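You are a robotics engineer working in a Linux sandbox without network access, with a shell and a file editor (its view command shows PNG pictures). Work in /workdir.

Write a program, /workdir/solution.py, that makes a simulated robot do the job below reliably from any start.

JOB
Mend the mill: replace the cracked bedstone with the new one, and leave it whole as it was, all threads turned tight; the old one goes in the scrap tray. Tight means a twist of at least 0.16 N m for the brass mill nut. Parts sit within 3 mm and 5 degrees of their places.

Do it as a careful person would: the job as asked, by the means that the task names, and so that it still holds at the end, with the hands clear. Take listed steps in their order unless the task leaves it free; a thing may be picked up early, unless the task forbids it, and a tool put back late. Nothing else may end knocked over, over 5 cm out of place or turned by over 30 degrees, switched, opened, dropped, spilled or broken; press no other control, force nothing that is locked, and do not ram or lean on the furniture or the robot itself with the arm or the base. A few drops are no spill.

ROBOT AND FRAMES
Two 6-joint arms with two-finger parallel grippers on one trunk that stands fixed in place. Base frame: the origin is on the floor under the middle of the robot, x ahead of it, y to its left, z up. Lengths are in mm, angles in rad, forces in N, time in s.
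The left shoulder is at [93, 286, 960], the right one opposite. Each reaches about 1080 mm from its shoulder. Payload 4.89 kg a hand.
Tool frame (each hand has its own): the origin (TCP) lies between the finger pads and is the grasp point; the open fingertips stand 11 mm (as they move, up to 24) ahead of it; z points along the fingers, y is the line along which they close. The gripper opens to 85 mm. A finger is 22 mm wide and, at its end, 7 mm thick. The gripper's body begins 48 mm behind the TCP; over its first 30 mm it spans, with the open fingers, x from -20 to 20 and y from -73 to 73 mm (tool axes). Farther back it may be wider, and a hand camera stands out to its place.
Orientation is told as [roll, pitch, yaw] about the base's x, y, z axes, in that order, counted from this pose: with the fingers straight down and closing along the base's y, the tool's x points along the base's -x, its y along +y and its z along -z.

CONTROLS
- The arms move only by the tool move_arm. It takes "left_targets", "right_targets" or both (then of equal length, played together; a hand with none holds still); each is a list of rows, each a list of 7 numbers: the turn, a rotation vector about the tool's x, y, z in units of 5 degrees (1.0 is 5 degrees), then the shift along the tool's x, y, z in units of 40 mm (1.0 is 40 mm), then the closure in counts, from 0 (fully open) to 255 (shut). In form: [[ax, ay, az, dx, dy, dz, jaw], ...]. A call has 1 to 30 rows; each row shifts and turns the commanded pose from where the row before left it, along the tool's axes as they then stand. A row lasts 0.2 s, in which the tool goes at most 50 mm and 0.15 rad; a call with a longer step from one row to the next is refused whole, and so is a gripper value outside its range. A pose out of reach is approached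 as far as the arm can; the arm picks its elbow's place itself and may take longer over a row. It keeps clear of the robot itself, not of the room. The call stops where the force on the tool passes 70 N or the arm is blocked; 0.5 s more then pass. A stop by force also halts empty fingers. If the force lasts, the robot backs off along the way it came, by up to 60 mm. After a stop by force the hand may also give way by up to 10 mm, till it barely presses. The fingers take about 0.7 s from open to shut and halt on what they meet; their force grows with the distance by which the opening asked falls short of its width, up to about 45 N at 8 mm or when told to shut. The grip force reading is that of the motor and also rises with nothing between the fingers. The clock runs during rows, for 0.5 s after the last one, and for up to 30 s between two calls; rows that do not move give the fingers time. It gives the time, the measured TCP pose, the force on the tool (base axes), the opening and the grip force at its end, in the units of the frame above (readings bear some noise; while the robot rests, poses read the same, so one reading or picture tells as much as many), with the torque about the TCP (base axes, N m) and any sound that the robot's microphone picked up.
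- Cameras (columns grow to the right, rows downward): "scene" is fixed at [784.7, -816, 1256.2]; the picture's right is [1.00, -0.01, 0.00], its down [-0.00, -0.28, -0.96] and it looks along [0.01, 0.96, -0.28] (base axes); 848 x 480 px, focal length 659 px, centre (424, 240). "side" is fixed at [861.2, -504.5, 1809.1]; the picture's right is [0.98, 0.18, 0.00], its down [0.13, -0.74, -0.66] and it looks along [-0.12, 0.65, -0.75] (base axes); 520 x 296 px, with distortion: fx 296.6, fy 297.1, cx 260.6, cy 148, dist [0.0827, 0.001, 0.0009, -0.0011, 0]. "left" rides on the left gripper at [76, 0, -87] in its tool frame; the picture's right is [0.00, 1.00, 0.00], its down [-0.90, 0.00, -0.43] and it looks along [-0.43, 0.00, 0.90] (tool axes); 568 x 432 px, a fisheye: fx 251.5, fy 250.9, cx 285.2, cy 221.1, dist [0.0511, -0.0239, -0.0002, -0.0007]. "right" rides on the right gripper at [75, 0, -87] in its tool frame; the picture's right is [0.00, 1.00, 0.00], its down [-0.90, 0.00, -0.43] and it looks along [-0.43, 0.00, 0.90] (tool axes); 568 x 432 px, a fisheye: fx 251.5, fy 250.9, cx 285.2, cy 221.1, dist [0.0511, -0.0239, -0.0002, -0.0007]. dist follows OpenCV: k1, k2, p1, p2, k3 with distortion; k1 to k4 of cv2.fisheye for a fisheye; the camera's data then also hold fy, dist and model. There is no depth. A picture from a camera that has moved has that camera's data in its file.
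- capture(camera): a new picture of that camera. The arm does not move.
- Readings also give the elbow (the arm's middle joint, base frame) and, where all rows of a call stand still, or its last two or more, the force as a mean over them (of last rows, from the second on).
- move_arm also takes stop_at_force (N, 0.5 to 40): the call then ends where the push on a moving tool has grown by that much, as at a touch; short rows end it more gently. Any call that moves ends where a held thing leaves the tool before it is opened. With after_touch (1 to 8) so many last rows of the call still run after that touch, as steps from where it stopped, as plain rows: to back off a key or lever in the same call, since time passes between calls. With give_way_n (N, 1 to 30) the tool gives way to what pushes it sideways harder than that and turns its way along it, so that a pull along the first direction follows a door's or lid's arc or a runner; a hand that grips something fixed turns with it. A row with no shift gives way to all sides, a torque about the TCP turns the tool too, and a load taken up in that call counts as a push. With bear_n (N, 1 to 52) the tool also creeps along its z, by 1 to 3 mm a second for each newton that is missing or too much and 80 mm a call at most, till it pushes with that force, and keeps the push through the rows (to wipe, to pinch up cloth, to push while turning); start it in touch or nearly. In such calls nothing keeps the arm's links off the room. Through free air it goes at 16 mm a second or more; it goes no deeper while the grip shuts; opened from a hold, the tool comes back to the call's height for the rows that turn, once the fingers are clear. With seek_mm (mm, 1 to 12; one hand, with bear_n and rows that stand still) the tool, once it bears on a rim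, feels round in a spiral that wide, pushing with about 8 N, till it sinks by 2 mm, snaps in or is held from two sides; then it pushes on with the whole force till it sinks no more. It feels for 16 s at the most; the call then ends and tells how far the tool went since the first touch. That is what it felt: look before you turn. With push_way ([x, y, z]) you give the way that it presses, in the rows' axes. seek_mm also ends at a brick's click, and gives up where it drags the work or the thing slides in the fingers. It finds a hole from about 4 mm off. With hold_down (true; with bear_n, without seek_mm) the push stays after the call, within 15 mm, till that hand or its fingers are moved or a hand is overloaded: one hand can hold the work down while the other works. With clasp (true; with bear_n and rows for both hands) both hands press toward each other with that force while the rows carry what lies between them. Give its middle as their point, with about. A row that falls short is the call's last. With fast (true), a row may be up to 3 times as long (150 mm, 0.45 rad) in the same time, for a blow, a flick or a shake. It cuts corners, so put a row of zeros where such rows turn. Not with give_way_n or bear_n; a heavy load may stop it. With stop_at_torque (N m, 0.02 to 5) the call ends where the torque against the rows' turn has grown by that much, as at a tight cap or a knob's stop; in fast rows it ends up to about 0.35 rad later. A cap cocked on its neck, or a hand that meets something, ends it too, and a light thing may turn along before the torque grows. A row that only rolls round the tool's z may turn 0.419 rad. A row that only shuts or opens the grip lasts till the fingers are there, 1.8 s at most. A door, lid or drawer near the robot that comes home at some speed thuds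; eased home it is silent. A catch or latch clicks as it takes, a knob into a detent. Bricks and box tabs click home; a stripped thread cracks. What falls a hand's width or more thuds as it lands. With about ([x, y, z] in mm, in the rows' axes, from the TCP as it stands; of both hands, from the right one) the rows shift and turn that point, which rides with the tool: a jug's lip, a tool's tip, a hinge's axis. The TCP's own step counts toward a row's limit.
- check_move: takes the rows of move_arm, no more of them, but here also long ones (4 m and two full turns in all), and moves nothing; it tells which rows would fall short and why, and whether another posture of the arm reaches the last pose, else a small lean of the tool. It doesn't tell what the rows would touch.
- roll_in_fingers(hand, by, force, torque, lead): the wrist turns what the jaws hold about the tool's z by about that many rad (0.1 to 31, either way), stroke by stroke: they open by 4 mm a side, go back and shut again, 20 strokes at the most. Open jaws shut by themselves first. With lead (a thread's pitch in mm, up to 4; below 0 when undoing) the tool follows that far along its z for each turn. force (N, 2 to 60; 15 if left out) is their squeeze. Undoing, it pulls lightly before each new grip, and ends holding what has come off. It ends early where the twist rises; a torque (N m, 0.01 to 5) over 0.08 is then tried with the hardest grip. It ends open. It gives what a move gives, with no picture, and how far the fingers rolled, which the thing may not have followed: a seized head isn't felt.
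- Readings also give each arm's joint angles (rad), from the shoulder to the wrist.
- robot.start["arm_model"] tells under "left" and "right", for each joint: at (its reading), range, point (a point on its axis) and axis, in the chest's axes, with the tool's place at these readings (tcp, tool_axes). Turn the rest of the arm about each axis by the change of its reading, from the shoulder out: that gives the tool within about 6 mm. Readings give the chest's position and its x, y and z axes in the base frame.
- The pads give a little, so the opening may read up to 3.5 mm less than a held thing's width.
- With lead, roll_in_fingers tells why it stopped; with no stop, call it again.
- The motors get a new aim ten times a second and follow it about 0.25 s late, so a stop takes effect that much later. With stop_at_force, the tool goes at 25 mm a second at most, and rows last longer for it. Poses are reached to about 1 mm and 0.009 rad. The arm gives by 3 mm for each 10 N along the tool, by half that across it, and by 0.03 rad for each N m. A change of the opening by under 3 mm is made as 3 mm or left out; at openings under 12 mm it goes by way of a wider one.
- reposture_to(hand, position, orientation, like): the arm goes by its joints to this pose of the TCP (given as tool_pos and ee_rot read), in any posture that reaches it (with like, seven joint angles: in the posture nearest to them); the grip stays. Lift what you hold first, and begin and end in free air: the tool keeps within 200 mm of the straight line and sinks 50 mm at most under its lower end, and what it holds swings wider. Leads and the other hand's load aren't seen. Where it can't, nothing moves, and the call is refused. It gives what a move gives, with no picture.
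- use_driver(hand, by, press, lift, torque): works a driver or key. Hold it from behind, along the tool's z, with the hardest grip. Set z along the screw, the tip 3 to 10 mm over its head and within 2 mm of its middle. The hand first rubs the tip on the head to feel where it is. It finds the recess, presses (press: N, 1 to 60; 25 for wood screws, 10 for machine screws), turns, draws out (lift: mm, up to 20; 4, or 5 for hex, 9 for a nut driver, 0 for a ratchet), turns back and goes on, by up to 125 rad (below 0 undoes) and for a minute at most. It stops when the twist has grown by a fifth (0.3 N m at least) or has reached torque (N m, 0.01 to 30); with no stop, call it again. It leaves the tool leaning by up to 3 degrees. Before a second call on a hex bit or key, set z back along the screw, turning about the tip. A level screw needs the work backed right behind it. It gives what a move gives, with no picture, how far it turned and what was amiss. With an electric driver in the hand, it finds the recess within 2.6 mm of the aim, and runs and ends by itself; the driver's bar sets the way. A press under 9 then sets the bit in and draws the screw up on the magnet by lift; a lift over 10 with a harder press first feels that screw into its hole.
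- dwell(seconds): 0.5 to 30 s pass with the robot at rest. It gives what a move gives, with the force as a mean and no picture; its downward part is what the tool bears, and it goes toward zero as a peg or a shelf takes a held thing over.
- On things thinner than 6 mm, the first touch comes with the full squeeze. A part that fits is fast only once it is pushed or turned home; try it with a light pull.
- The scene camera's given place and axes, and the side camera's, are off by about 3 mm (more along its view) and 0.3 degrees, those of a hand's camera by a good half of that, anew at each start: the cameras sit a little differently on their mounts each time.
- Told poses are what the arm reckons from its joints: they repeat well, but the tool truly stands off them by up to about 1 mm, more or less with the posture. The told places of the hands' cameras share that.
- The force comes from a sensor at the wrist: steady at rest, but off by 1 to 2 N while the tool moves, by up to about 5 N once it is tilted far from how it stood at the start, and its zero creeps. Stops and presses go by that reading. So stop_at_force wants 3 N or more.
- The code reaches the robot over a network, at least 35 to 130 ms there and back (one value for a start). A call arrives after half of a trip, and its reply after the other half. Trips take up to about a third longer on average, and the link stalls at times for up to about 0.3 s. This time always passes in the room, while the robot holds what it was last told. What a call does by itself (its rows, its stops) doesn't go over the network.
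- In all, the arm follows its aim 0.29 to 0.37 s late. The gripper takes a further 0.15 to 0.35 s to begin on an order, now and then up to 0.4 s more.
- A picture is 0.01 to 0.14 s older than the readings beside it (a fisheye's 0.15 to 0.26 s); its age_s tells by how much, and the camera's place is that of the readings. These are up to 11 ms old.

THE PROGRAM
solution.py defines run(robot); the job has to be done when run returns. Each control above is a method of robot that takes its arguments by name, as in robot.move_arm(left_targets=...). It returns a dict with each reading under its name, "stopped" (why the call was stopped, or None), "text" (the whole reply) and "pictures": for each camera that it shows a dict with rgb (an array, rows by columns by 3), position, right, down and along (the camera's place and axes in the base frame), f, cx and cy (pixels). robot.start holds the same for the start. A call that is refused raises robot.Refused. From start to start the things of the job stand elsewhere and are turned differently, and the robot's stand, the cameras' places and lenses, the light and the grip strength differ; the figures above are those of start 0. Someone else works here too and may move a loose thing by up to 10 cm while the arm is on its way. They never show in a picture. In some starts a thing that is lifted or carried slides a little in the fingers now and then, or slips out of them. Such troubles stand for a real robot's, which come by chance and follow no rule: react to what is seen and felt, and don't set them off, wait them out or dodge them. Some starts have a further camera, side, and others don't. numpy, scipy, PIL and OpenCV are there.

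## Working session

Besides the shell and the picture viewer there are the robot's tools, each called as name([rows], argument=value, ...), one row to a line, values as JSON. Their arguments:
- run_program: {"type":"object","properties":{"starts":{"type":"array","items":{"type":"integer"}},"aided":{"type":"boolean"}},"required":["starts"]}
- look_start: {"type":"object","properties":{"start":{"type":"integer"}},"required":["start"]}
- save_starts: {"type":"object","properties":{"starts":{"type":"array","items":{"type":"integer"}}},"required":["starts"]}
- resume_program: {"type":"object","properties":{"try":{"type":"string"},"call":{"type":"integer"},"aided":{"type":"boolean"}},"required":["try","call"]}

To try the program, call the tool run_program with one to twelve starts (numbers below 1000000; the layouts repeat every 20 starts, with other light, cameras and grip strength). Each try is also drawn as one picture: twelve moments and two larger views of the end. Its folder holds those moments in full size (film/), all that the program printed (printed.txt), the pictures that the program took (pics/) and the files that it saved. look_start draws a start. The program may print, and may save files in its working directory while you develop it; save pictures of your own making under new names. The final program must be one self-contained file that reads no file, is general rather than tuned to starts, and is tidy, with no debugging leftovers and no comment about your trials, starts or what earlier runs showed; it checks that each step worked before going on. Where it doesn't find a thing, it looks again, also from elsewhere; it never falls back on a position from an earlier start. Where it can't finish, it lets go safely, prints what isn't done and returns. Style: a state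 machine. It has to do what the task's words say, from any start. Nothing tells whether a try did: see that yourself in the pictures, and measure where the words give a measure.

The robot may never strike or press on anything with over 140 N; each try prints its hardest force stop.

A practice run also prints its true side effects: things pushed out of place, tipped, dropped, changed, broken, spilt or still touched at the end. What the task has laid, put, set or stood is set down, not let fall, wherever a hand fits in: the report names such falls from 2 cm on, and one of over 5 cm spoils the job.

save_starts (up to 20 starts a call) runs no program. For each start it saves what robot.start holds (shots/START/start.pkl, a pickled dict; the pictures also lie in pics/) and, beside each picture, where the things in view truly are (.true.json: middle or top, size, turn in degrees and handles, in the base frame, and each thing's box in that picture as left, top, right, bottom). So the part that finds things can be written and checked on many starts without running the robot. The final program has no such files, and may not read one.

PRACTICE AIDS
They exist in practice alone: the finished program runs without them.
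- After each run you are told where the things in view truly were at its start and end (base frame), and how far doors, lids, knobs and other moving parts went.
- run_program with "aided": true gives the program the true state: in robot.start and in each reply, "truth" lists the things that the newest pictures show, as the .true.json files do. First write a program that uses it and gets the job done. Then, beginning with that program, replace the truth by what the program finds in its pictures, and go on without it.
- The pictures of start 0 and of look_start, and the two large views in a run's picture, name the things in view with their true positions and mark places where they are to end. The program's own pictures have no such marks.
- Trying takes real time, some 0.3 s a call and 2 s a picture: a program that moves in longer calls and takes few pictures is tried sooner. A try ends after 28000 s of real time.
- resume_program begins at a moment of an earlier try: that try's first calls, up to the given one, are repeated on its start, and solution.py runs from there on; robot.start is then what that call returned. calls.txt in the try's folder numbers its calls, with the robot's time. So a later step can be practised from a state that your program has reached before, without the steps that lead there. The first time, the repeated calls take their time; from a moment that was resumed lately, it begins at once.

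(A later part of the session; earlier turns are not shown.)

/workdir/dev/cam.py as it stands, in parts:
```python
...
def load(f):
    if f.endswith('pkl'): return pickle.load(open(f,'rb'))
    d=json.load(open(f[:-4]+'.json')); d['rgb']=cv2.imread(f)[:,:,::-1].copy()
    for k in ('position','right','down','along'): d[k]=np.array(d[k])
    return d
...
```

```bash
cd /workdir; cat dev/src/60_job.py
```

```text
# ---------------------------------------------------------------- the job

# Stands of the hand for a look, as (turn from the radial azimuth, TCP ahead, TCP to the left, TCP height, lean).
SURVEY = [(1.05, 20, 110, 300, 0.0), (0.0, -6, 0, 210, STONE_LEAN), (0.0, 50, 0, 300, 0.0),
          (-1.05, 20, -110, 300, 0.0), (-2.7, 0, 0, 215, 0.0)]
WIDE_LOOKS = [(turn, 60, 0, 300, 0.0) for turn in (1.05, -1.05)]
CLOSE_LOOKS = [(turn, -60, 0, TRAVEL_HEIGHT, 0.0) for turn in (2.1, 0.0, -2.1)]
SURE = 0.38             # least quality of a match that is believed
FAINT = 0.27            # the same for a fallen part, which may lie askew
MOVED_SPAN = 130.0
SNUG_TORQUE = 0.08
TIGHT_TORQUE = 0.25
MOST_STROKES = 12
MOST_TROUBLES = 15
MOST_ERRANDS = 60
MOST_REFITS = 2


class State(Enum):
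    SURVEY = auto()
    CHOOSE = auto()
    APPROACH = auto()
    GRIP = auto()
    UNSCREW = auto()
    LIFT = auto()
    LAY_DOWN = auto()
    THREAD_ON = auto()
    SCREW = auto()
    SEARCH = auto()
    INSPECT = auto()
    RECOVER = auto()
    GIVE_UP = auto()
    DONE = auto()


class Job:
    """The state machine: each state is the method of its name, which returns the next state."""

    def __init__(self, robot):
        self.robot = robot
        self.hands = {name: Hand(robot, name) for name in ("left", "right")}
        self.hand = self.bench = self.planner = self.errand = self.crank_yaw = None
        self.turn = None        # while a part is in the hand: its yaw past the hand's azimuth
        self.troubles = self.errands = self.refits = 0

    def run(self):
        state = State.SURVEY
        while state is not State.DONE:
            try:
                state = getattr(self, state.name.lower())()
            except Trouble as trouble:
                print(f"{state.name.lower()}: {trouble}")
                self.troubles += 1
                state = State.RECOVER if self.troubles < MOST_TROUBLES else State.GIVE_UP

    # ------------------------------------------------------------ looking

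    def use(self, arm):
        """Work with this arm's hand from now on; the other one makes room."""
        self.hand = self.hands[arm.name]
        for hand in self.hands.values():
            if hand is not self.hand:
                hand.rest()

    def look_from(self, centre, turn, ahead, left, height, lean):
        arm = self.hand.arm
        azimuth = float(arm.radial(centre)) + turn
        place = centre + ahead * heading(azimuth) + left * heading(azimuth + math.pi / 2) + height * UP
        self.hand.travel(arm.within_reach(Pose(place, azimuth, lean)))
        return self.hand.look()

    def look_around(self, shape, centre, span, views=()):
        """Find an upright thing in these views, or else from new ones over `centre` and round it."""
        found = locate(views, shape, centre, span) if views else None
        for offset, stand in itertools.product([np.zeros(3), *ring(min(span / 2, 220), 0.0, 4)], WIDE_LOOKS):
            if found and found.quality > SURE:
                break
            found = locate([self.look_from(centre + offset, *stand)], shape, centre, span)
        if not found or found.quality <= SURE:
            raise Trouble(f"the {shape.name} is nowhere to be seen")
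        return found

    def spot_part(self, shape, centre, stands, span):
        """Look about `centre` for a loose part that may lie in any way; None where it isn't seen."""
        bench, views = self.bench, [self.look_from(centre, *stand) for stand in stands]
        for view in views:
            view.cover([body for thing in bench.things.values() if thing.shape not in (shape, TRAY)
                        for body in thing.bodies()])
        found = [how_it_lies(views, replace(spot, base=bench.ground(spot.base)))
                 for spot in spots(views, shape, centre, span, 6)]
        best = best_of(replace(part, quality=part.quality - 0.15 * bench.cluttered(part.base)) for part in found)
        return best if best and best.quality > FAINT else None

    def find_part(self, shape, centre):
        """Find a loose part at `centre` or round it, and make sure from close by how it lies; or None."""
        centre = np.r_[centre[:2], self.bench.level]
        part = self.spot_part(shape, centre, CLOSE_LOOKS, 200)
        if part and part.quality > SURE and apart(part.base, centre) < 60:
            return part
        offsets = [np.zeros(3), *ring(220, 0.0, 6)]
        farther = (self.spot_part(shape, centre + offset, WIDE_LOOKS, 250) for offset in offsets)
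        best = None
        for guess in filter(None, itertools.chain([part], farther)):
            best = best_of(filter(None, [best, self.spot_part(shape, guess.base, CLOSE_LOOKS, 30)]))
            if best and best.quality > SURE:
                break
        return best

    def in_hand(self):
        """The carried part, where it is if it hasn't slid in the fingers."""
        grasp, pose = self.errand.put, self.hand.pose
        return Thing(grasp.shape, pose.point + pose.axes @ grasp.point - grasp.height * UP, pose.azimuth + self.turn)

    def has_moved(self, shape, tolerance):
        """Look at a thing from here and note its place; tells whether that isn't where it was thought to be."""
        known, stand, view = self.bench.things[shape], self.hand.pose, self.hand.look()
        if self.turn is not None:
            view.cover(self.in_hand().bodies())
        found = align([view], known)
        if found.quality < SURE + 0.1 and not known.tilt:
            found = best_of(filter(None, [found, locate([view], shape, known.base, MOVED_SPAN)]))
        if found.quality < SURE:
            loose = shape not in (MILL, TRAY)
            found = self.find_part(shape, known.base) if loose else self.look_around(shape, known.base, 2 * MOVED_SPAN)
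            if not found or found.tilt != known.tilt:
                raise Trouble(f"the {shape.name} doesn't lie as it did")
            self.hand.travel(stand)
        turned = (shape in (TRAY, CRANK) or known.tilt % math.pi) and abs(wrap(found.yaw - known.yaw)) > 0.2
        moved = apart(found.base, known.base) > tolerance or turned
        if moved or shape is not MILL:
            self.bench.note(found)
        return moved

    def hover(self, plan, rise, watched):
        """Stand over the planned hold, planning anew until the watched thing is seen where the plan has it."""
        for _ in range(5):
            hold = plan()
            if not math.isfinite(hold.strain):
                raise Trouble(f"there is no room to hold the {hold.grasp.shape.name}")
            self.hand.travel(hold.pose.shifted(rise * UP))
            if not watched or not self.has_moved(watched, 5.0):
                return hold
        raise Trouble(f"the {watched.name} is never where it was last seen")

    # ------------------------------------------------------------ handling

    def gauge_nut(self, mill):
        """The height of the nut's top, felt with shut fingers."""
        hand = self.hand
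        top = replace(hand.pose, point=mill.base + (NUT.seat + NUT.height + fingertip(0)) * UP, lean=0.0)
        hand.width = 0.0
        hand.move(top.shifted(25 * UP))
        hand.set_width(0.0)
        hand.feel(top.shifted(7 * UP), 5, 4)
        touched = hand.feel(top.shifted(-8 * UP), 1.5, 4)
        height = hand.pose.point[2] - fingertip(0) + 0.7
        hand.move(top.shifted(25 * UP))
        hand.width = FULL_OPENING
        if not touched:
            raise Trouble("the nut isn't there to be felt")
        return height

    def check_held(self):
        if not self.hand.holds(self.errand.take):
            raise Trouble(f"the {self.errand.shape.name} slipped from the fingers")

    def release(self, thing):
        """Let go of the part where it now stands, and draw the hand up."""
        hand = self.hand
        hand.set_width(self.errand.put.wide)
        self.turn = None
        self.bench.note(thing)
        on_mill = thing.shape in self.bench.stack
        hand.move(hand.pose.shifted((CLEAR_OF_MILL + 15 - thing.shape.seat if on_mill else HOVER) * UP))

    def regrip_nut(self, twist, raised=1.0):
        """Let go of the nut on the spindle, and take it again at this twist, so far over its seat."""
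        hand, grasp = self.hand, self.errand.take
        hand.set_width(grasp.wide - 6)
        hand.roll_to(twist, height=grasp.pose(self.bench.seat(NUT), 0.0).point[2] + raised)
        unloaded = hand.read("wrist_force")
        hand.grip(grasp)
        hand.give_way(unloaded)

    def takes_thread(self):
        """Give the nut its first half turn; tells whether it then holds on the spindle."""
        hand = self.hand
        hand.roll_to(-ROLL_RANGE, pace=0.19, stop_at_torque=SNUG_TORQUE)
        if hand.tug():
            return True
        hand.roll_to(1.0, height=hand.pose.point[2])
        return False

    def undone(self):
        """What is still to be done, in words."""
        bench = self.bench
        if not bench:
            return ["the mill and its parts weren't all found"]
        faults = [f"the {part.name} isn't on the mill" for part in MENDED_STACK if part not in bench.stack]
        faults += [f"the {part.name} doesn't sit right" for part in bench.stack if part in bench.amiss]
        return faults + ["the cracked bedstone isn't in the scrap tray"] * (not bench.scrapped())

    # ------------------------------------------------------------ the states

    def survey(self):
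        """Find the mill, trim the hand's camera on it, and map the bench."""
        pictures = self.robot.start["pictures"]
        views = [View(pictures["scene"]), *(Hand(self.robot, name).view(pictures[name]) for name in self.hands)]
        for guess in mill_candidates(views, NOMINAL_BENCH):
            main, other = sorted((hand.arm for hand in self.hands.values()), key=lambda arm: apart(arm.root, guess))
            self.use(main)
            views = [self.look_from(guess, *SURVEY[0])]
            mill = locate(views, MILL, guess, 2 * MOVED_SPAN)
            if mill and mill.quality > SURE:
                break
        else:
            raise Trouble("the mill is nowhere to be seen")
        views += [self.look_from(mill.base, *stand) for stand in SURVEY[1:]]
        if align(views[-1:], mill, step=3.0).quality < SURE:
            raise Trouble("the mill isn't where it was first seen")
        _, mill = calibrate(views, mill, 10.0)
        level = self.gauge_nut(mill) - NUT.seat - NUT.height
        self.hand.mount, mill = calibrate(views, Thing(MILL, np.r_[mill.base[:2], level]), 0.3)
        for hand in self.hands.values():
            hand.level = level
        self.crank_yaw = crank_yaw(views, mill)
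        things = [mill, *(Thing(shape, mill.base + shape.seat * UP, self.crank_yaw) for shape in WORN_STACK)]
        del views[1]
        things += [self.look_around(shape, mill.base, span, views) for shape, span in ((NEW_STONE, 480), (TRAY, 600))]
        self.bench = Bench(views, things)
        self.planner = Planner(self.bench, main, other)
        return State.CHOOSE

    def choose(self):
        """Decide which part is carried next, by which hand, and where to."""
        self.errand = self.planner.next_errand()
        self.errands += 1
        if not self.errand:
            return State.INSPECT
        if self.errands > MOST_ERRANDS:
            return State.GIVE_UP
        self.use(self.errand.arm)
        return State.APPROACH

    def approach(self):
        """Bring the open fingers round the part."""
        hand, grasp, shape = self.hand, self.errand.take, self.errand.shape
        on_mill = shape in self.bench.stack
        hand.width = grasp.wide
        rise = CLEAR_OF_MILL + 15 - shape.seat if on_mill else HOVER
        hold = self.hover(lambda: self.planner.pick(hand.arm, grasp), rise, MILL if on_mill else shape)
        thing, azimuth = self.bench.things[shape], hold.azimuth
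        if grasp.turns is not None:
            azimuth += min(wrap(thing.yaw - grasp.turns - azimuth), key=abs)
        pose = grasp.pose(thing.base, azimuth)
        hand.settle(pose.shifted(rise * UP))
        if hand.feel(pose, 5, 6):
            if hand.pose.point[2] > pose.point[2] + 4:
                raise Trouble(f"the fingers met something on their way to the {shape.name}")
            pose = pose.at_height(hand.pose.point[2] + 2)
        hand.settle(pose)
        return State.UNSCREW if on_mill and shape is NUT else State.GRIP

    def grip(self):
        self.hand.grip(self.errand.take)
        return State.LIFT

    def unscrew(self):
        """Undo the nut stroke by stroke, with a light pull, until it comes away."""
        hand = self.hand
        for stroke in range(MOST_STROKES):
            self.regrip_nut(-ROLL_RANGE, min(stroke * THREAD_PITCH * ROLL_RANGE / math.pi, THREAD_LENGTH))
            hand.nudge(1.0 * UP)
            hand.roll_to(ROLL_RANGE)
            if not hand.tug():
                return State.LIFT
        raise Trouble("the nut doesn't come off")

    def lift(self):
        """Raise the part, off the spindle if it is on it."""
        hand, shape = self.hand, self.errand.shape
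        thing = self.bench.things[shape]
        rise = CLEAR_OF_MILL - shape.seat if shape in self.bench.stack else HOVER
        height, unloaded = hand.pose.point[2] + rise, hand.read("wrist_force")
        self.turn = thing.yaw - hand.pose.azimuth
        self.bench.take(shape)
        for _ in range(4):
            caught = hand.feel(hand.pose.at_height(height), 5, 8)
            self.check_held()
            if not caught:
                return State.THREAD_ON if self.errand.goal is Goal.MILL else State.LAY_DOWN
            hand.give_way(unloaded)
        hand.feel(hand.pose.at_height(height - rise), 2.5, 4)
        hand.set_width(self.errand.take.wide)
        raise Trouble(f"the {shape.name} sticks")

    def lay_down(self):
        """Set the part down in the tray or on clear wood."""
        hand, errand, shape = self.hand, self.errand, self.errand.shape
        if errand.goal is Goal.TRAY:
            self.hover(lambda: self.planner.scrap(hand.arm, errand.put), HOVER, TRAY)
            hold = self.hover(lambda: self.planner.scrap(hand.arm, errand.put), HOVER, None)
        else:
            hold = self.hover(lambda: self.planner.park(hand.arm, errand.put, errand.onward, self.turn), HOVER, None)
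        touched = hand.feel(hold.pose.shifted(10 * UP), 5, 4) or hand.feel(hold.pose.shifted(-12 * UP), 2, 4)
        self.check_held()
        thing = replace(self.in_hand(), base=np.r_[self.in_hand().base[:2], hold.base[2]])
        if not touched or hand.pose.point[2] - hold.pose.point[2] > 12:
            self.bench.block(thing)
            raise Trouble(f"the {shape.name} doesn't come down where it should")
        self.release(thing)
        return State.SEARCH if errand.tipping else State.CHOOSE

    def thread_on(self):
        """Lower the part over the spindle onto its seat."""
        hand, shape = self.hand, self.errand.shape

        def plan():
            seat = self.bench.seat(shape)
            azimuth = {CRANK: self.crank_yaw - self.turn, NUT: hand.arm.radial(seat) + 1.0}.get(shape)
            return self.planner.best_hold(hand.arm, self.errand.put, seat, azimuth)

        seated = self.hover(plan, CLEAR_OF_MILL - shape.seat, MILL).pose
        tip = SPINDLE_TOP - shape.seat
        hand.feel(seated.shifted((tip + 7) * UP), 5, 4)
        for _ in range(4):
            touched = hand.feel(hand.pose.at_height(seated.point[2] - 10), 2.5, 4)
            self.check_held()
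            down = touched and hand.pose.point[2] - seated.point[2] < (THREAD_LENGTH + 2 if shape is NUT else 8.0)
            if not down:
                hand.seek(6)
            if shape is NUT:
                down = self.takes_thread()
            if down:
                break
        else:
            raise Trouble(f"the {shape.name} doesn't go onto the spindle")
        self.check_held()
        self.bench.stack.append(shape)
        thing = Thing(shape, self.bench.seat(shape), hand.pose.azimuth + self.turn)
        if shape is not NUT:
            self.release(thing)
            return State.CHOOSE
        self.turn = None
        self.bench.note(thing)
        self.bench.amiss.add(NUT)
        return State.SCREW

    def screw(self):
        """Run the nut down its thread and tighten it."""
        hand = self.hand
        for _ in range(MOST_STROKES):
            self.regrip_nut(ROLL_RANGE)
            if not hand.roll_to(-ROLL_RANGE, pace=0.19, stop_at_torque=SNUG_TORQUE):
                continue
            self.regrip_nut(0.0)
            idle = hand.read("ft_torque")[2]
            for twist in np.arange(1, 25) * -0.05:
                hand.roll_to(twist)
                if hand.read("ft_torque")[2] - idle > TIGHT_TORQUE:
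                    self.bench.amiss.discard(NUT)
                    self.release(self.bench.things[NUT])
                    return State.CHOOSE
        raise Trouble("the nut doesn't get tight")

    def search(self):
        """Find out where and how the errand's part lies now."""
        shape = self.errand.shape
        self.hand.rise()
        self.hand.width = FULL_OPENING
        part = self.find_part(shape, self.bench.things[shape].base)
        if not part:
            print(f"The {shape.name} is nowhere to be seen.")
            self.bench.take(shape)
            return State.GIVE_UP
        self.bench.note(part)
        return State.CHOOSE

    def inspect(self):
        """Check the stone in the tray, the crank's way and the nut's height, and draw the hands clear."""
        bench = self.bench
        self.use(self.planner.main)
        self.hand.width = FULL_OPENING
        stone = bench.things[OLD_STONE]
        bench.note(self.look_around(OLD_STONE, stone.base, MOVED_SPAN))
        views = [self.look_from(bench.mill.base, *stand) for stand in (SURVEY[0], SURVEY[3], SURVEY[4])]
        if self.has_moved(MILL, 5.0):
            return State.CHOOSE
        if abs(wrap(crank_yaw(views, bench.mill) - self.crank_yaw)) > math.radians(4):
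            bench.amiss.add(CRANK)
        if abs(self.gauge_nut(bench.mill) - bench.level - NUT.seat - NUT.height) > 2.0:
            bench.amiss.add(NUT)
        if self.undone():
            self.refits += 1
            return State.CHOOSE if self.refits <= MOST_REFITS else State.GIVE_UP
        self.hand.rest()
        print("The mill is mended and the cracked bedstone lies in the scrap tray.")
        return State.DONE

    def recover(self):
        """Get the hand clear after a trouble, and go on from what is then the case."""
        hand, bench, errand = self.hand, self.bench, self.errand
        if not errand:
            if hand:
                hand.rise()
            return State.CHOOSE if bench else State.SURVEY
        shape = errand.shape
        if self.turn is not None:
            if hand.holds(errand.take):
                hand.rise()
                self.errand = replace(errand, goal=Goal.BENCH)
                return State.LAY_DOWN
            self.bench.let_fall(self.in_hand())
            self.turn = None
        hand.set_width(errand.take.wide)
        hand.rise()
        return State.CHOOSE if shape in bench.stack else State.SEARCH

    def give_up(self):
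        """Set down what the hand still holds, draw it clear, and tell what isn't done."""
        hand = self.hand
        try:
            if self.turn is not None and hand.holds(self.errand.take):
                hand.rise()
                hand.travel(self.planner.park(hand.arm, self.errand.put, turn=self.turn).pose.shifted(HOVER * UP))
                hand.feel(hand.pose.at_height(hand.level), 3, 4)
            if self.errand:
                hand.set_width(max(hand.width, self.errand.take.wide))
            if hand:
                hand.rise()
                hand.rest()
        except Trouble as trouble:
            print(f"give_up: {trouble}")
        print(f"Not done: {'; '.join(self.undone()) or 'the last check of the mill'}.")
        return State.DONE


def run(robot):
    Job(robot).run()
```

run_program(starts=[65,66,67,68], aided=true)

```text
start 65: the program ran to its end; ended at 1231 s after 561 calls; force stops 0; side effects: none; picture: runs/008_start65/film.png
truly, at the start (base frame, mm): green mill middle [745.0, 305.0, 884.0], turned -23.0 degrees; bedstone middle [858.0, 180.0, 811.0], turned -47.0 degrees; red runner stone middle [745.0, 305.0, 873.0], turned -23.0 degrees; copper hopper middle [745.0, 305.0, 901.0], turned -23.0 degrees; steel collar middle [745.0, 305.0, 925.0], turned -23.0 degrees; green crank middle [774.0, 292.0, 953.0], turned -23.0 degrees; brass mill nut middle [745.0, 305.0, 963.0], turned -23.0 degrees; cracked bedstone middle [745.0, 305.0, 851.0], turned -23.0 degrees; scrap top [950.0, 62.0, 804.0], turned -5.0 degrees
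truly, at the end (base frame, mm): green mill middle [745.0, 305.0, 884.0], turned -23.0 degrees; bedstone middle [858.0, 180.0, 811.0], turned -47.0 degrees; red runner stone middle [745.0, 305.0, 873.0], turned -23.0 degrees; copper hopper middle [590.0, 433.0, 823.0], turned -15.0 degrees; steel collar middle [786.0, 141.0, 807.0], turned -35.0 degrees; green crank middle [622.0, 485.0, 822.0], turned 19.0 degrees; brass mill nut middle [656.0, 416.0, 808.0], turned -122.0 degrees; cracked bedstone middle [745.0, 305.0, 851.0], turned -23.0 degrees; scrap top [950.0, 62.0, 804.0], turned -5.0 degrees; beech paint case middle [403.0, 629.0, 817.0], turned -45.0 degrees
truly, parts that move: card drawer slides from 0 (shut) to 340 (open) mm: 0 at the start, 0 to 0 on the way, 0 at the end; gilding drawer slides from 0 (shut) to 340 (open) mm: 0 at the start, 0 to 0 on the way, 0 at the end; cloth drawer slides from 0 (shut) to 340 (open) mm: 0 at the start, 0 to 0 on the way, 0 at the end
lay_down: let fall on purpose
lay_down: let fall on purpose
approach: there is no room to hold the hopper
approach: there is no room to hold the hopper
approach: there is no room to hold the hopper
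approach: there is no room to hold the hopper
approach: there is no room to hold the hopper
approach: there is no room to hold the hopper
approach: there is no room to hold the hopper
approach: there is no room to hold the hopper
approach: there is no room to hold the hopper
approach: there is no room to hold the hopper
approach: there is no room to hold the hopper
approach: there is no room to hold the hopper
approach: there is no room to hold the hopper
approach: there is no room to hold the hopper
approach: there is no room to hold the hopper
approach: there is no room to hold the hopper
approach: there is no room to hold the hopper
approach: there is no room to hold the hopper
approach: there is no room to hold the hopper
approach: there is no room to hold the hopper
approach: there is no room to hold the hopper
approach: there is no room to hold the hopper
approach: there is no room to hold the hopper
approach: there is no room to hold the hopper
approach: there is no room to hold the hopper
approach: there is no room to hold the hopper
approach: there is no room to hold the hopper
approach: there is no room to hold the hopper
approach: there is no room to hold the hopper
approach: there is no room to hold the hopper
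approach: there is no room to hold the hopper
approach: there is no room to hold the hopper
approach: there is no room to hold the hopper
approach: there is no room to hold the hopper
approach: there is no room to hold the hopper
approach: there is no room to hold the hopper
approach: there is no room to hold the hopper
approach: there is no room to hold the hopper
Not done: the new bedstone isn't on the mill; the hopper isn't on the mill; the collar isn't on the mill; the crank isn't on the mill; the nut isn't on the mill; the cracked bedstone isn't in the scrap tray.

start 66: the program ran to its end; ended at 9655 s after 4473 calls; force stops 0; side effects: pm crank on the floor; picture: runs/008_start66/film.png
truly, at the start (base frame, mm): green mill middle [779.0, 186.0, 884.0], turned -75.0 degrees; bedstone middle [908.0, 36.0, 811.0], turned 109.0 degrees; red runner stone middle [779.0, 186.0, 873.0], turned -75.0 degrees; copper hopper middle [779.0, 186.0, 901.0], turned -75.0 degrees; steel collar middle [779.0, 186.0, 925.0], turned -75.0 degrees; green crank middle [787.0, 156.0, 953.0], turned -75.0 degrees; brass mill nut middle [779.0, 186.0, 963.0], turned -75.0 degrees; cracked bedstone middle [779.0, 186.0, 851.0], turned -75.0 degrees; scrap top [1015.0, -53.0, 804.0], turned 45.0 degrees; beech paint case middle [438.0, 523.0, 817.0], turned -45.0 degrees
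truly, at the end (base frame, mm): green mill middle [779.0, 186.0, 884.0], turned -75.0 degrees; bedstone middle [908.0, 36.0, 811.0], turned 109.0 degrees; red runner stone middle [779.0, 186.0, 873.0], turned -75.0 degrees; copper hopper middle [779.0, 186.0, 901.0], turned -75.0 degrees; steel collar middle [779.0, 186.0, 925.0], turned -75.0 degrees; green crank middle [700.0, 658.0, 12.0], turned -132.0 degrees; brass mill nut middle [616.0, 369.0, 808.0], turned 172.0 degrees; cracked bedstone middle [779.0, 186.0, 851.0], turned -75.0 degrees; scrap top [1015.0, -53.0, 804.0], turned 45.0 degrees; beech paint case middle [438.0, 523.0, 817.0], turned -45.0 degrees
truly, parts that move: card drawer slides from 0 (shut) to 340 (open) mm: 0 at the start, 0 to 0 on the way, 0 at the end; gilding drawer slides from 0 (shut) to 340 (open) mm: 0 at the start, 0 to 0 on the way, 0 at the end; water mister trigger turns from 0 (shut) to 20 (open) degrees: -0 at the start, -0 to -0 on the way, -0 at the end; light box power button slides from 0 (shut) to 2 (open) mm: -0 at the start, -0 to -0 on the way, -0 at the end; kitchen scale tare button slides from 0 (shut) to 2 (open) mm: -0 at the start, -0 to -0 on the way, -0 at the end
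oach: the fingers met something on their way to the crank
approach: the fingers met something on their way to the crank
approach: the fingers met something on their way to the crank
approach: the fingers met something on their way to the crank
approach: the fingers met something on their way to the crank
approach: the fingers met something on their way to the crank
approach: the fingers met something on their way to the crank
approach: the fingers met something on their way to the crank
approach: the fingers met something on their way to the crank
approach: the fingers met something on their way to the crank
approach: the fingers met something on their way to the crank
approach: the fingers met something on their way to the crank
approach: the fingers met something on their way to the crank
approach: the fingers met something on their way to the crank
approach: the fingers met something on their way to the crank
approach: the fingers met something on their way to the crank
approach: the fingers met something on their way to the crank
approach: the fingers met something on their way to the crank
approach: the fingers met something on their way to the crank
approach: the fingers met something on their way to the crank
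approach: the fingers met something on their way to the crank
approach: the fingers met something on their way to the crank
approach: the fingers met something on their way to the crank
approach: the fingers met something on their way to the crank
approach: the fingers met something on their way to the crank
approach: the fingers met something on their way to the crank
approach: the fingers met something on their way to the crank
approach: the fingers met something on their way to the crank
approach: the fingers met something on their way to the crank
approach: the fingers met something on their way to the crank
approach: the fingers met something on their way to the crank
approach: the fingers met something on their way to the crank
approach: the fingers met something on their way to the crank
approach: the fingers met something on their way to the crank
approach: the fingers met something on their way to the crank
approach: the fingers met something on their way to the crank
approach: the fingers met something on their way to the crank
approach: the fingers met something on their way to the crank
Not done: the new bedstone isn't on the mill; the crank isn't on the mill; the nut isn't on the mill; the cracked bedstone isn't in the scrap tray.

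start 67: the program ran to its end; ended at 1943 s after 932 calls; force stops 0; side effects: none; picture: runs/008_start67/film.png
truly, at the start (base frame, mm): green mill middle [752.0, 278.0, 884.0], turned -6.0 degrees; bedstone middle [913.0, 128.0, 811.0], turned 58.0 degrees; red runner stone middle [752.0, 278.0, 873.0], turned -6.0 degrees; copper hopper middle [752.0, 278.0, 901.0], turned -6.0 degrees; steel collar middle [752.0, 278.0, 925.0], turned -6.0 degrees; green crank middle [784.0, 275.0, 953.0], turned -6.0 degrees; brass mill nut middle [752.0, 278.0, 963.0], turned -6.0 degrees; cracked bedstone middle [752.0, 278.0, 851.0], turned -6.0 degrees; scrap top [1015.0, 18.0, 804.0], turned 45.0 degrees; beech paint case middle [438.0, 594.0, 817.0], turned -45.0 degrees; gilded panel middle [700.0, 665.0, 809.0], turned -44.0 degrees; finished olive panel middle [799.0, 566.0, 809.0], turned -47.0 degrees; gessoed panel middle [601.0, 764.0, 809.0], turned -46.0 degrees
truly, at the end (base frame, mm): green mill middle [754.0, 277.0, 884.0], turned -6.0 degrees; bedstone middle [754.0, 277.0, 851.0], turned 74.0 degrees; red runner stone middle [754.0, 277.0, 873.0], turned -141.0 degrees; copper hopper middle [754.0, 277.0, 901.0], turned -29.0 degrees; steel collar middle [755.0, 278.0, 925.0], turned -13.0 degrees; green crank middle [606.0, 339.0, 822.0], turned -176.0 degrees; brass mill nut middle [625.0, 438.0, 808.0], turned -117.0 degrees; cracked bedstone middle [1016.0, 15.0, 815.0], turned -16.0 degrees; scrap top [1015.0, 18.0, 804.0], turned 45.0 degrees; beech paint case middle [438.0, 594.0, 817.0], turned -45.0 degrees
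truly, parts that move: card drawer slides from 0 (shut) to 340 (open) mm: 0 at the start, 0 to 0 on the way, 0 at the end; gilding drawer slides from 0 (shut) to 340 (open) mm: 0 at the start, 0 to 0 on the way, 0 at the end; water mister trigger turns from 0 (shut) to 20 (open) degrees: -0 at the start, -0 to -0 on the way, -0 at the end; light box power button slides from 0 (shut) to 2 (open) mm: -0 at the start, -0 to -0 on the way, -0 at the end
lay_down: let fall on purpose
lay_down: let fall on purpose
lay_down: let fall on purpose
lay_down: let fall on purpose
thread_on: there is no room to hold the crank
thread_on: there is no room to hold the crank
thread_on: there is no room to hold the crank
thread_on: there is no room to hold the crank
thread_on: there is no room to hold the crank
thread_on: there is no room to hold the crank
thread_on: there is no room to hold the crank
thread_on: there is no room to hold the crank
thread_on: there is no room to hold the crank
thread_on: there is no room to hold the crank
thread_on: there is no room to hold the crank
thread_on: there is no room to hold the crank
thread_on: there is no room to hold the crank
thread_on: there is no room to hold the crank
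thread_on: there is no room to hold the crank
thread_on: there is no room to hold the crank
thread_on: there is no room to hold the crank
thread_on: there is no room to hold the crank
thread_on: there is no room to hold the crank
thread_on: there is no room to hold the crank
thread_on: there is no room to hold the crank
thread_on: there is no room to hold the crank
thread_on: there is no room to hold the crank
thread_on: there is no room to hold the crank
thread_on: there is no room to hold the crank
thread_on: there is no room to hold the crank
thread_on: there is no room to hold the crank
thread_on: there is no room to hold the crank
thread_on: there is no room to hold the crank
thread_on: there is no room to hold the crank
thread_on: there is no room to hold the crank
thread_on: there is no room to hold the crank
thread_on: there is no room to hold the crank
thread_on: there is no room to hold the crank
thread_on: there is no room to hold the crank
thread_on: there is no room to hold the crank
Not done: the crank isn't on the mill; the nut isn't on the mill.

start 68: the program ran to its end; ended at 828 s after 389 calls; force stops 0; side effects: none; picture: runs/008_start68/film.png
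truly, at the start (base frame, mm): green mill middle [739.0, 193.0, 884.0], turned -89.0 degrees; bedstone middle [810.0, 33.0, 811.0], turned -123.0 degrees; red runner stone middle [739.0, 193.0, 873.0], turned -89.0 degrees; copper hopper middle [739.0, 193.0, 901.0], turned -89.0 degrees; steel collar middle [739.0, 193.0, 925.0], turned -89.0 degrees; green crank middle [740.0, 162.0, 953.0], turned -89.0 degrees; brass mill nut middle [739.0, 193.0, 963.0], turned -89.0 degrees; cracked bedstone middle [739.0, 193.0, 851.0], turned -89.0 degrees; scrap top [979.0, -18.0, 804.0], turned 45.0 degrees
truly, at the end (base frame, mm): green mill middle [740.0, 193.0, 884.0], turned -89.0 degrees; bedstone middle [740.0, 193.0, 851.0], turned -112.0 degrees; red runner stone middle [740.0, 193.0, 873.0], turned -86.0 degrees; copper hopper middle [740.0, 193.0, 901.0], turned -84.0 degrees; steel collar middle [740.0, 193.0, 925.0], turned -88.0 degrees; green crank middle [741.0, 161.0, 953.0], turned -90.0 degrees; brass mill nut middle [740.0, 193.0, 963.0], turned -139.0 degrees; cracked bedstone middle [984.0, -22.0, 815.0], turned -63.0 degrees; scrap top [979.0, -18.0, 804.0], turned 45.0 degrees; beech paint case middle [403.0, 559.0, 817.0], turned -45.0 degrees
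truly, parts that move: card drawer slides from 0 (shut) to 340 (open) mm: 0 at the start, 0 to 0 on the way, 0 at the end; water mister trigger turns from 0 (shut) to 20 (open) degrees: -0 at the start, -0 to -0 on the way, -0 at the end; gilding drawer slides from 0 (shut) to 340 (open) mm: 0 at the start, 0 to 0 on the way, 0 at the end; cloth drawer slides from 0 (shut) to 340 (open) mm: 0 at the start, 0 to 0 on the way, 0 at the end
lay_down: let fall on purpose
lay_down: let fall on purpose
lay_down: let fall on purpose
grip: the nut isn't between the fingers
The mill is mended and the cracked bedstone lies in the scrap tray.
```

```bash
cd /workdir; cat dev/lg.py; for s in 65 66 67 68; do echo == $s; python3 - <<EOF
import pickle,numpy as np
L=pickle.load(open('runs/008_start$s/log.pkl','rb'))
n=0;out=[];last=None
for e in L:
    if e['kind']=='call': n+=1
    elif e['kind']=='trouble': out.append(f"{n}:!{e['text'][:30]}")
    elif e['name'] in('approach','search','drop','inspect'): out.append(f"{n}:{e['name'][:4]} {e['errand'] and (e['errand'][0][0],e['errand'][1][:6],round(float(e['errand'][2]),2),e['errand'][3][0])}")
print(' | '.join(out[:42]))
EOF
done
```

```text
# lg.py RUN [state-regex] [first last]: calls of a try, compactly
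import sys,pickle,re,glob,numpy as np
SH={'green mill':'mill','bedstone':'new','cracked bedstone':'old','red runner stone':'run','copper hopper':'hop','steel collar':'col','green crank':'crk','brass mill nut':'nut','scrap':'tray'}
ME={'mill':'mill','new bedstone':'new','cracked bedstone':'old','runner stone':'run','hopper':'hop','collar':'col','crank':'crk','nut':'nut','scrap tray':'tray'}
def folder(s): return sorted(glob.glob('/workdir/runs/*_start%s'%s))[-1] if s.isdigit() else glob.glob('/workdir/runs/%s*'%s)[0]
def tr(rep): return {SH[t['name']]:t for t in rep.get('truth') or [] if t['name'] in SH}
def ts(t): return '%s y%.0f t%s'%(','.join('%.0f'%x for x in t.get('centre',t.get('top'))),t['yaw'],t.get('tilt',''))
if __name__=='__main__':
    L=pickle.load(open(folder(sys.argv[1])+'/log.pkl','rb')); pat=sys.argv[2] if len(sys.argv)>2 else '.'
    lo,hi=(int(sys.argv[3]),int(sys.argv[4])) if len(sys.argv)>4 else (0,1e9); extra=sys.argv[5].split(',') if len(sys.argv)>5 else []
    n=0; tag=''; part=None
    for e in L:
        if e['kind']!='call':
            part=ME[e['errand'][1]] if e['errand'] else None
            if e['kind']=='state': tag=e['name']+' '+str(part)
            if re.search(pat,tag) and lo<=n+1<=hi: print('#',n+1,e['kind'],tag,e.get('text',''))
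            continue
        n+=1
        if not re.search(pat,tag) or not lo<=n<=hi: continue
        r=e['reply']; a=e['args']; T=tr(r); tt=' '.join(k+':'+ts(T[k]) for k in [part]+extra if k in T)
        if e['name']!='move_arm': print(n,e['name'],tt); continue
        h='left' if 'left_targets' in a else 'right'; rows=np.array(a[h+'_targets'])
        o=''.join(c for k,c in (('stop_at_force','F'),('stop_at_torque','T'),('seek_mm','S')) if k in a)
        print(n,'%d%s'%(len(rows),o),','.join('%.1f'%x for x in r[h+'_tool_pos']),'a%.2f'%r[h+'_ee_rot'][2],'F',','.join('%.0f'%x for x in r[h+'_wrist_force']),'T%.2f'%r[h+'_ft_torque'][2],'o%.1f/%.0f'%(r[h+'_opening'],r[h+'_grip_force']),(r['stopped'] or '')[:3]+(r['stopped'] or '').split(': ',1)[-1][:22],tt)
== 65
22:appr ('l', 'nut', 0.0, 'B') | 78:appr ('l', 'crank', 0.0, 'B') | 86:drop ('l', 'crank', 0.0, 'B') | 91:!let fall on purpose | 94:sear ('l', 'crank', 0.0, 'B') | 103:appr ('l', 'collar', 0.0, 'B') | 117:appr ('l', 'hopper', 0.0, 'B') | 125:drop ('l', 'hopper', 0.0, 'B') | 130:!let fall on purpose | 132:sear ('l', 'hopper', 0.0, 'B') | 151:appr ('l', 'hopper', -0.58, 'B') | 151:!there is no room to hold the h | 152:sear ('l', 'hopper', -0.58, 'B') | 162:appr ('l', 'hopper', -0.58, 'B') | 162:!there is no room to hold the h | 163:sear ('l', 'hopper', -0.58, 'B') | 173:appr ('l', 'hopper', -0.58, 'B') | 173:!there is no room to hold the h | 174:sear ('l', 'hopper', -0.58, 'B') | 184:appr ('l', 'hopper', -0.58, 'B') | 184:!there is no room to hold the h | 185:sear ('l', 'hopper', -0.58, 'B') | 195:appr ('l', 'hopper', -0.58, 'B') | 195:!there is no room to hold the h | 196:sear ('l', 'hopper', -0.58, 'B') | 206:appr ('l', 'hopper', -0.58, 'B') | 206:!there is no room to hold the h | 207:sear ('l', 'hopper', -0.58,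 'B') | 217:appr ('l', 'hopper', -0.58, 'B') | 217:!there is no room to hold the h | 218:sear ('l', 'hopper', -0.58, 'B') | 228:appr ('l', 'hopper', -0.58, 'B') | 228:!there is no room to hold the h | 229:sear ('l', 'hopper', -0.58, 'B') | 239:appr ('l', 'hopper', -0.58, 'B') | 239:!there is no room to hold the h | 240:sear ('l', 'hopper', -0.58, 'B') | 250:appr ('l', 'hopper', -0.58, 'B') | 250:!there is no room to hold the h | 251:sear ('l', 'hopper', -0.58, 'B') | 261:appr ('l', 'hopper', -0.58, 'B') | 261:!there is no room to hold the h
== 66
22:appr ('l', 'nut', 0.0, 'B') | 73:drop ('l', 'nut', 0.0, 'B') | 78:!let fall on purpose | 80:sear ('l', 'nut', 0.0, 'B') | 89:appr ('l', 'nut', 0.79, 'B') | 103:sear ('l', 'nut', 0.79, 'B') | 113:appr ('l', 'nut', 0.0, 'B') | 127:sear ('l', 'nut', 0.0, 'B') | 137:appr ('l', 'nut', 0.79, 'B') | 151:sear ('l', 'nut', 0.79, 'B') | 161:appr ('l', 'crank', 0.0, 'B') | 169:drop ('l', 'crank', 0.0, 'B') | 174:!let fall on purpose | 176:sear ('l', 'crank', 0.0, 'B') | 245:appr ('l', 'crank', 0.0, 'B') | 250:!the fingers met something on t | 253:sear ('l', 'crank', 0.0, 'B') | 359:appr ('l', 'crank', -0.75, 'B') | 364:!the fingers met something on t | 367:sear ('l', 'crank', -0.75, 'B') | 473:appr ('l', 'crank', -0.75, 'B') | 478:!the fingers met something on t | 481:sear ('l', 'crank', -0.75, 'B') | 587:appr ('l', 'crank', -0.75, 'B') | 592:!the fingers met something on t | 595:sear ('l', 'crank', -0.75, 'B') | 701:appr ('l', 'crank', -0.75, 'B') | 706:!the fingers met something on t | 709:sear ('l', 'crank', -0.75, 'B') | 815:appr ('l', 'crank', -0.75, 'B') | 820:!the fingers met something on t | 823:sear ('l', 'crank', -0.75, 'B') | 929:appr ('l', 'crank', -0.75, 'B') | 934:!the fingers met something on t | 937:sear ('l', 'crank', -0.75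, 'B') | 1043:appr ('l', 'crank', -0.75, 'B') | 1048:!the fingers met something on t | 1051:sear ('l', 'crank', -0.75, 'B') | 1157:appr ('l', 'crank', -0.75, 'B') | 1162:!the fingers met something on t | 1165:sear ('l', 'crank', -0.75, 'B') | 1271:appr ('l', 'crank', -0.75, 'B')
== 67
22:appr ('l', 'nut', 0.0, 'B') | 71:drop ('l', 'nut', 0.0, 'B') | 76:!let fall on purpose | 78:sear ('l', 'nut', 0.0, 'B') | 87:appr ('l', 'nut', 0.79, 'B') | 101:sear ('l', 'nut', 0.79, 'B') | 111:appr ('l', 'nut', 0.0, 'B') | 125:sear ('l', 'nut', 0.0, 'B') | 135:appr ('l', 'nut', 0.79, 'B') | 149:sear ('l', 'nut', 0.79, 'B') | 159:appr ('l', 'crank', 0.0, 'B') | 167:drop ('l', 'crank', 0.0, 'B') | 172:!let fall on purpose | 174:sear ('l', 'crank', 0.0, 'B') | 183:appr ('l', 'crank', 0.0, 'B') | 197:sear ('l', 'crank', 0.0, 'B') | 207:appr ('l', 'crank', 0.75, 'B') | 221:sear ('l', 'crank', 0.75, 'B') | 231:appr ('l', 'collar', 0.0, 'B') | 245:appr ('l', 'hopper', 0.0, 'B') | 253:drop ('l', 'hopper', 0.0, 'B') | 258:!let fall on purpose | 260:sear ('l', 'hopper', 0.0, 'B') | 279:appr ('l', 'runner', 0.75, 'B') | 287:drop ('l', 'runner', 0.75, 'B') | 292:!let fall on purpose | 295:sear ('l', 'runner', 0.75, 'B') | 304:appr ('l', 'cracke', 0.75, 'T') | 322:appr ('l', 'new be', 0.75, 'M') | 339:appr ('l', 'runner', 0.75, 'M') | 356:appr ('l', 'hopper', 0.0, 'M') | 373:appr ('l', 'collar', 0.0, 'M') | 390:appr ('l', 'crank', 0.0, 'M') | 398:!there is no room to hold the c | 405:appr ('l', 'crank', 0.0, 'M') | 413:!there is no room to hold the c | 420:appr ('l', 'crank', 0.0, 'M') | 428:!there is no room to hold the c | 435:appr ('l', 'crank', 0.0, 'M') | 443:!there is no room to hold the c | 450:appr ('l', 'crank', 0.0, 'M') | 458:!there is no room to hold the c
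== 68
22:appr ('l', 'nut', 0.0, 'B') | 77:appr ('l', 'crank', 0.0, 'B') | 85:drop ('l', 'crank', 0.0, 'B') | 90:!let fall on purpose | 93:sear ('l', 'crank', 0.0, 'B') | 102:appr ('l', 'collar', 0.0, 'B') | 116:appr ('l', 'hopper', 0.0, 'B') | 124:drop ('l', 'hopper', 0.0, 'B') | 129:!let fall on purpose | 131:sear ('l', 'hopper', 0.0, 'B') | 140:appr ('l', 'runner', 0.75, 'B') | 154:appr ('l', 'cracke', 0.75, 'T') | 163:drop ('l', 'cracke', 0.75, 'T') | 168:!let fall on purpose | 171:sear ('l', 'cracke', 0.75, 'T') | 182:appr ('r', 'cracke', 0.75, 'T') | 201:appr ('l', 'new be', 0.75, 'M') | 221:appr ('l', 'runner', 0.75, 'M') | 240:appr ('l', 'hopper', 0.0, 'M') | 257:appr ('l', 'collar', 0.0, 'M') | 274:appr ('l', 'crank', 0.0, 'M') | 291:appr ('l', 'nut', 0.0, 'M') | 298:!the nut isn't between the fing | 301:sear ('l', 'nut', 0.0, 'M') | 310:appr ('l', 'nut', 0.0, 'M') | 369:insp None
```

```bash
cd /workdir; python3 dev/lg.py 68 . 291 318 | cut -c1-150; echo; python3 dev/lg.py 65 . 128 152 col,crk,nut | cut -c1-200 | tail -12; python3 - <<EOF
import pickle,numpy as np
np.set_printoptions(precision=1,suppress=True)
for s,idx in ((65,[151]),(66,[245,359,473])):
    L=pickle.load(open(f'runs/008_start{s}/log.pkl','rb'));n=0
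    for e in L:
        if e['kind']=='call': n+=1
        elif e['name']=='approach' and e['kind']=='state' and n in idx: print(s,n,{k:(v[0],round(v[1],2),round(v[2],2),round(v[3],2)) for k,v in e['things'].items() if k in('hopper','crank','collar','nut','mill')})
EOF
```

```text
291 2 740.0,193.5,1027.1 a-1.56 F 0,0,-0 T-0.03 o41.9/0  crk:741,161,953 y-89 t4
# 292 state choose crk 
# 292 state approach nut 
292 16 611.9,221.9,897.9 a-0.12 F -0,-0,0 T0.01 o45.9/0  nut:612,222,808 y159 t0
293 2 610.3,221.7,897.9 a-0.11 F 0,0,0 T0.00 o45.9/0  nut:612,222,808 y159 t0
294 capture nut:612,222,808 y159 t0
295 2 611.7,222.3,897.8 a-0.12 F 0,-0,0 T0.00 o45.9/0  nut:612,222,808 y159 t0
296 14F 611.9,222.0,828.4 a-0.12 F 0,-0,1 T0.01 o45.9/0  nut:627,168,808 y160 t0
297 2 611.9,221.9,828.4 a-0.11 F 0,-0,0 T0.00 o45.9/0  nut:627,168,808 y160 t0
# 298 state grip nut 
298 1 611.9,222.2,827.4 a-0.11 F -0,-0,0 T-0.01 o20.1/0  nut:627,168,808 y160 t0
# 299 trouble grip nut the nut isn't between the fingers
# 299 state recover nut 
299 1 611.9,222.2,827.4 a-0.11 F 0,-0,1 T-0.01 o45.9/0  nut:627,168,808 y160 t0
300 30F 611.9,221.7,978.0 a-0.11 F 0,-0,-0 T-0.02 o45.9/0  nut:627,168,808 y160 t0
301 13F 611.6,221.7,1043.0 a-0.11 F -0,0,-0 T-0.03 o45.9/0  nut:627,168,808 y160 t0
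# 302 state search nut 
302 16 635.3,166.7,1039.5 a1.99 F -0,0,0 T0.00 o85.1/0  nut:627,168,808 y160 t0
303 2 635.7,167.6,1041.0 a1.99 F 0,-0,0 T0.00 o85.1/0  nut:627,168,808 y160 t0
304 capture nut:627,168,808 y160 t0
305 16 552.1,228.8,1040.8 a-0.12 F 0,-0,1 T0.00 o85.1/0  nut:627,168,808 y160 t0
306 2 552.1,228.6,1040.9 a-0.11 F 0,0,0 T-0.01 o85.1/0  nut:627,168,808 y160 t0
307 capture nut:627,168,808 y160 t0
308 16 646.8,270.2,1040.6 a-2.21 F -0,-0,0 T0.00 o85.1/0  nut:627,168,808 y160 t0
309 2 647.7,270.1,1040.6 a-2.21 F -0,0,0 T0.01 o85.1/0  nut:627,168,808 y160 t0
310 capture nut:627,168,808 y160 t0
# 311 state choose nut 
# 311 state approach nut 
311 20 627.5,169.3,898.3 a-0.10 F -0,-0,1 T-0.01 o45.9/0  nut:627,168,808 y160 t0
312 2 627.4,169.3,898.4 a-0.10 F 0,-0,1 T0.00 o45.9/0  nut:627,168,808 y160 t0
313 capture nut:627,168,808 y160 t0
314 2 627.6,169.5,897.4 a-0.10 F -0,-0,1 T0.00 o45.9/0  nut:627,168,808 y160 t0
315 14F 627.6,168.9,827.5 a-0.10 F -0,0,1 T0.00 o45.9/0  nut:627,168,808 y160 t0
316 2 627.6,168.9,827.6 a-0.10 F -0,0,1 T-0.01 o45.9/0  nut:627,168,808 y160 t0
# 317 state grip nut 
317 1 627.7,168.9,827.6 a-0.10 F -0,0,1 T-0.01 o28.7/31  nut:627,169,808 y159 t0
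# 318 state lift nut 
318 14F 626.8,169.2,897.7 a-0.10 F -0,0,-1 T-0.01 o28.7/31  nut:626,169,878 y159 t0

145 capture hop:590,433,823 y-15 t66 col:786,141,807 y-35 t0 crk:622,485,822 y19 t0 nut:656,416,808 y-122 t0
146 16 546.0,417.3,1041.0 a0.27 F 1,-1,-0 T0.00 o85.2/0  hop:590,433,823 y-15 t66 col:786,141,807 y-35 t0 crk:622,485,822 y19 t0 nut:656,416,808 y-122 t0
147 2 546.1,417.0,1041.1 a0.27 F 1,-1,-0 T0.00 o85.2/0  hop:590,433,823 y-15 t66 col:786,141,807 y-35 t0 crk:622,485,822 y19 t0 nut:656,416,808 y-122 t0
148 capture hop:590,433,823 y-15 t66 col:786,141,807 y-35 t0 crk:622,485,822 y19 t0 nut:656,416,808 y-122 t0
149 16 618.5,492.3,1040.9 a-1.83 F 1,0,-0 T0.01 o85.2/0  hop:590,433,823 y-15 t66 col:786,141,807 y-35 t0 crk:622,485,822 y19 t0 nut:656,416,808 y-122 t0
150 2 618.6,492.2,1040.5 a-1.82 F 1,0,0 T0.00 o85.2/0  hop:590,433,823 y-15 t66 col:786,141,807 y-35 t0 crk:622,485,822 y19 t0 nut:656,416,808 y-122 t0
151 capture hop:590,433,823 y-15 t66 col:786,141,807 y-35 t0 crk:622,485,822 y19 t0 nut:656,416,808 y-122 t0
# 152 state choose hop 
# 152 state approach hop 
# 152 trouble approach hop there is no room to hold the hopper
# 152 state recover hop 
152 1 619.0,491.5,1040.5 a-1.82 F 0,-1,0 T0.00 o70.4/0  hop:590,433,823 y-15 t66 col:786,141,807 y-35 t0 crk:622,485,822 y19 t0 nut:656,416,808 y-122 t0
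65 151 {'mill': (array([747.4, 304.6, 800.7]), 0.0, 0.0, 0.0), 'nut': (array([655.4, 416.6, 800.7]), np.float64(-2.95), 0.0, 0.0), 'crank': (array([595.9, 475.8, 800.7]), np.float64(0.34), np.float64(0.51), 0.0), 'collar': (array([787.8, 140.8, 800.7]), np.float64(-0.62), 0.0, 0.0), 'hopper': (array([603.9, 433.3, 800.7]), np.float64(1.55), np.float64(0.73), np.float64(1.15))}
66 245 {'mill': (array([780. , 185.9, 800.1]), 0.0, 0.0, 0.0), 'hopper': (array([780. , 185.9, 884.1]), np.float64(-1.33), 0.0, 0.0), 'collar': (array([780. , 185.9, 918.1]), np.float64(-1.33), 0.0, 0.0), 'nut': (array([616.9, 368.7, 800.1]), np.float64(0.0), np.float64(0.74), 0.0), 'crank': (array([795.9, 436.9, 800.1]), np.float64(2.32), np.float64(0.3), np.float64(1.5))}
66 359 {'mill': (array([780. , 185.9, 800.1]), 0.0, 0.0, 0.0), 'hopper': (array([780. , 185.9, 884.1]), np.float64(-1.33), 0.0, 0.0), 'collar': (array([780. , 185.9, 918.1]), np.float64(-1.33), 0.0, 0.0), 'nut': (array([616.9, 368.7, 800.1]), np.float64(0.0), np.float64(0.74), 0.0), 'crank': (array([742. , 495. , 800.1]), np.float64(5.45), np.float64(0.31), np.float64(-1.5))}
66 473 {'mill': (array([780. , 185.9, 800.1]), 0.0, 0.0, 0.0), 'hopper': (array([780. , 185.9, 884.1]), np.float64(-1.33), 0.0, 0.0), 'collar': (array([780. , 185.9, 918.1]), np.float64(-1.33), 0.0, 0.0), 'nut': (array([616.9, 368.7, 800.1]), np.float64(0.0), np.float64(0.74), 0.0), 'crank': (array([742.1, 494.9, 800.1]), np.float64(5.45), np.float64(0.31), np.float64(-1.5))}
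```

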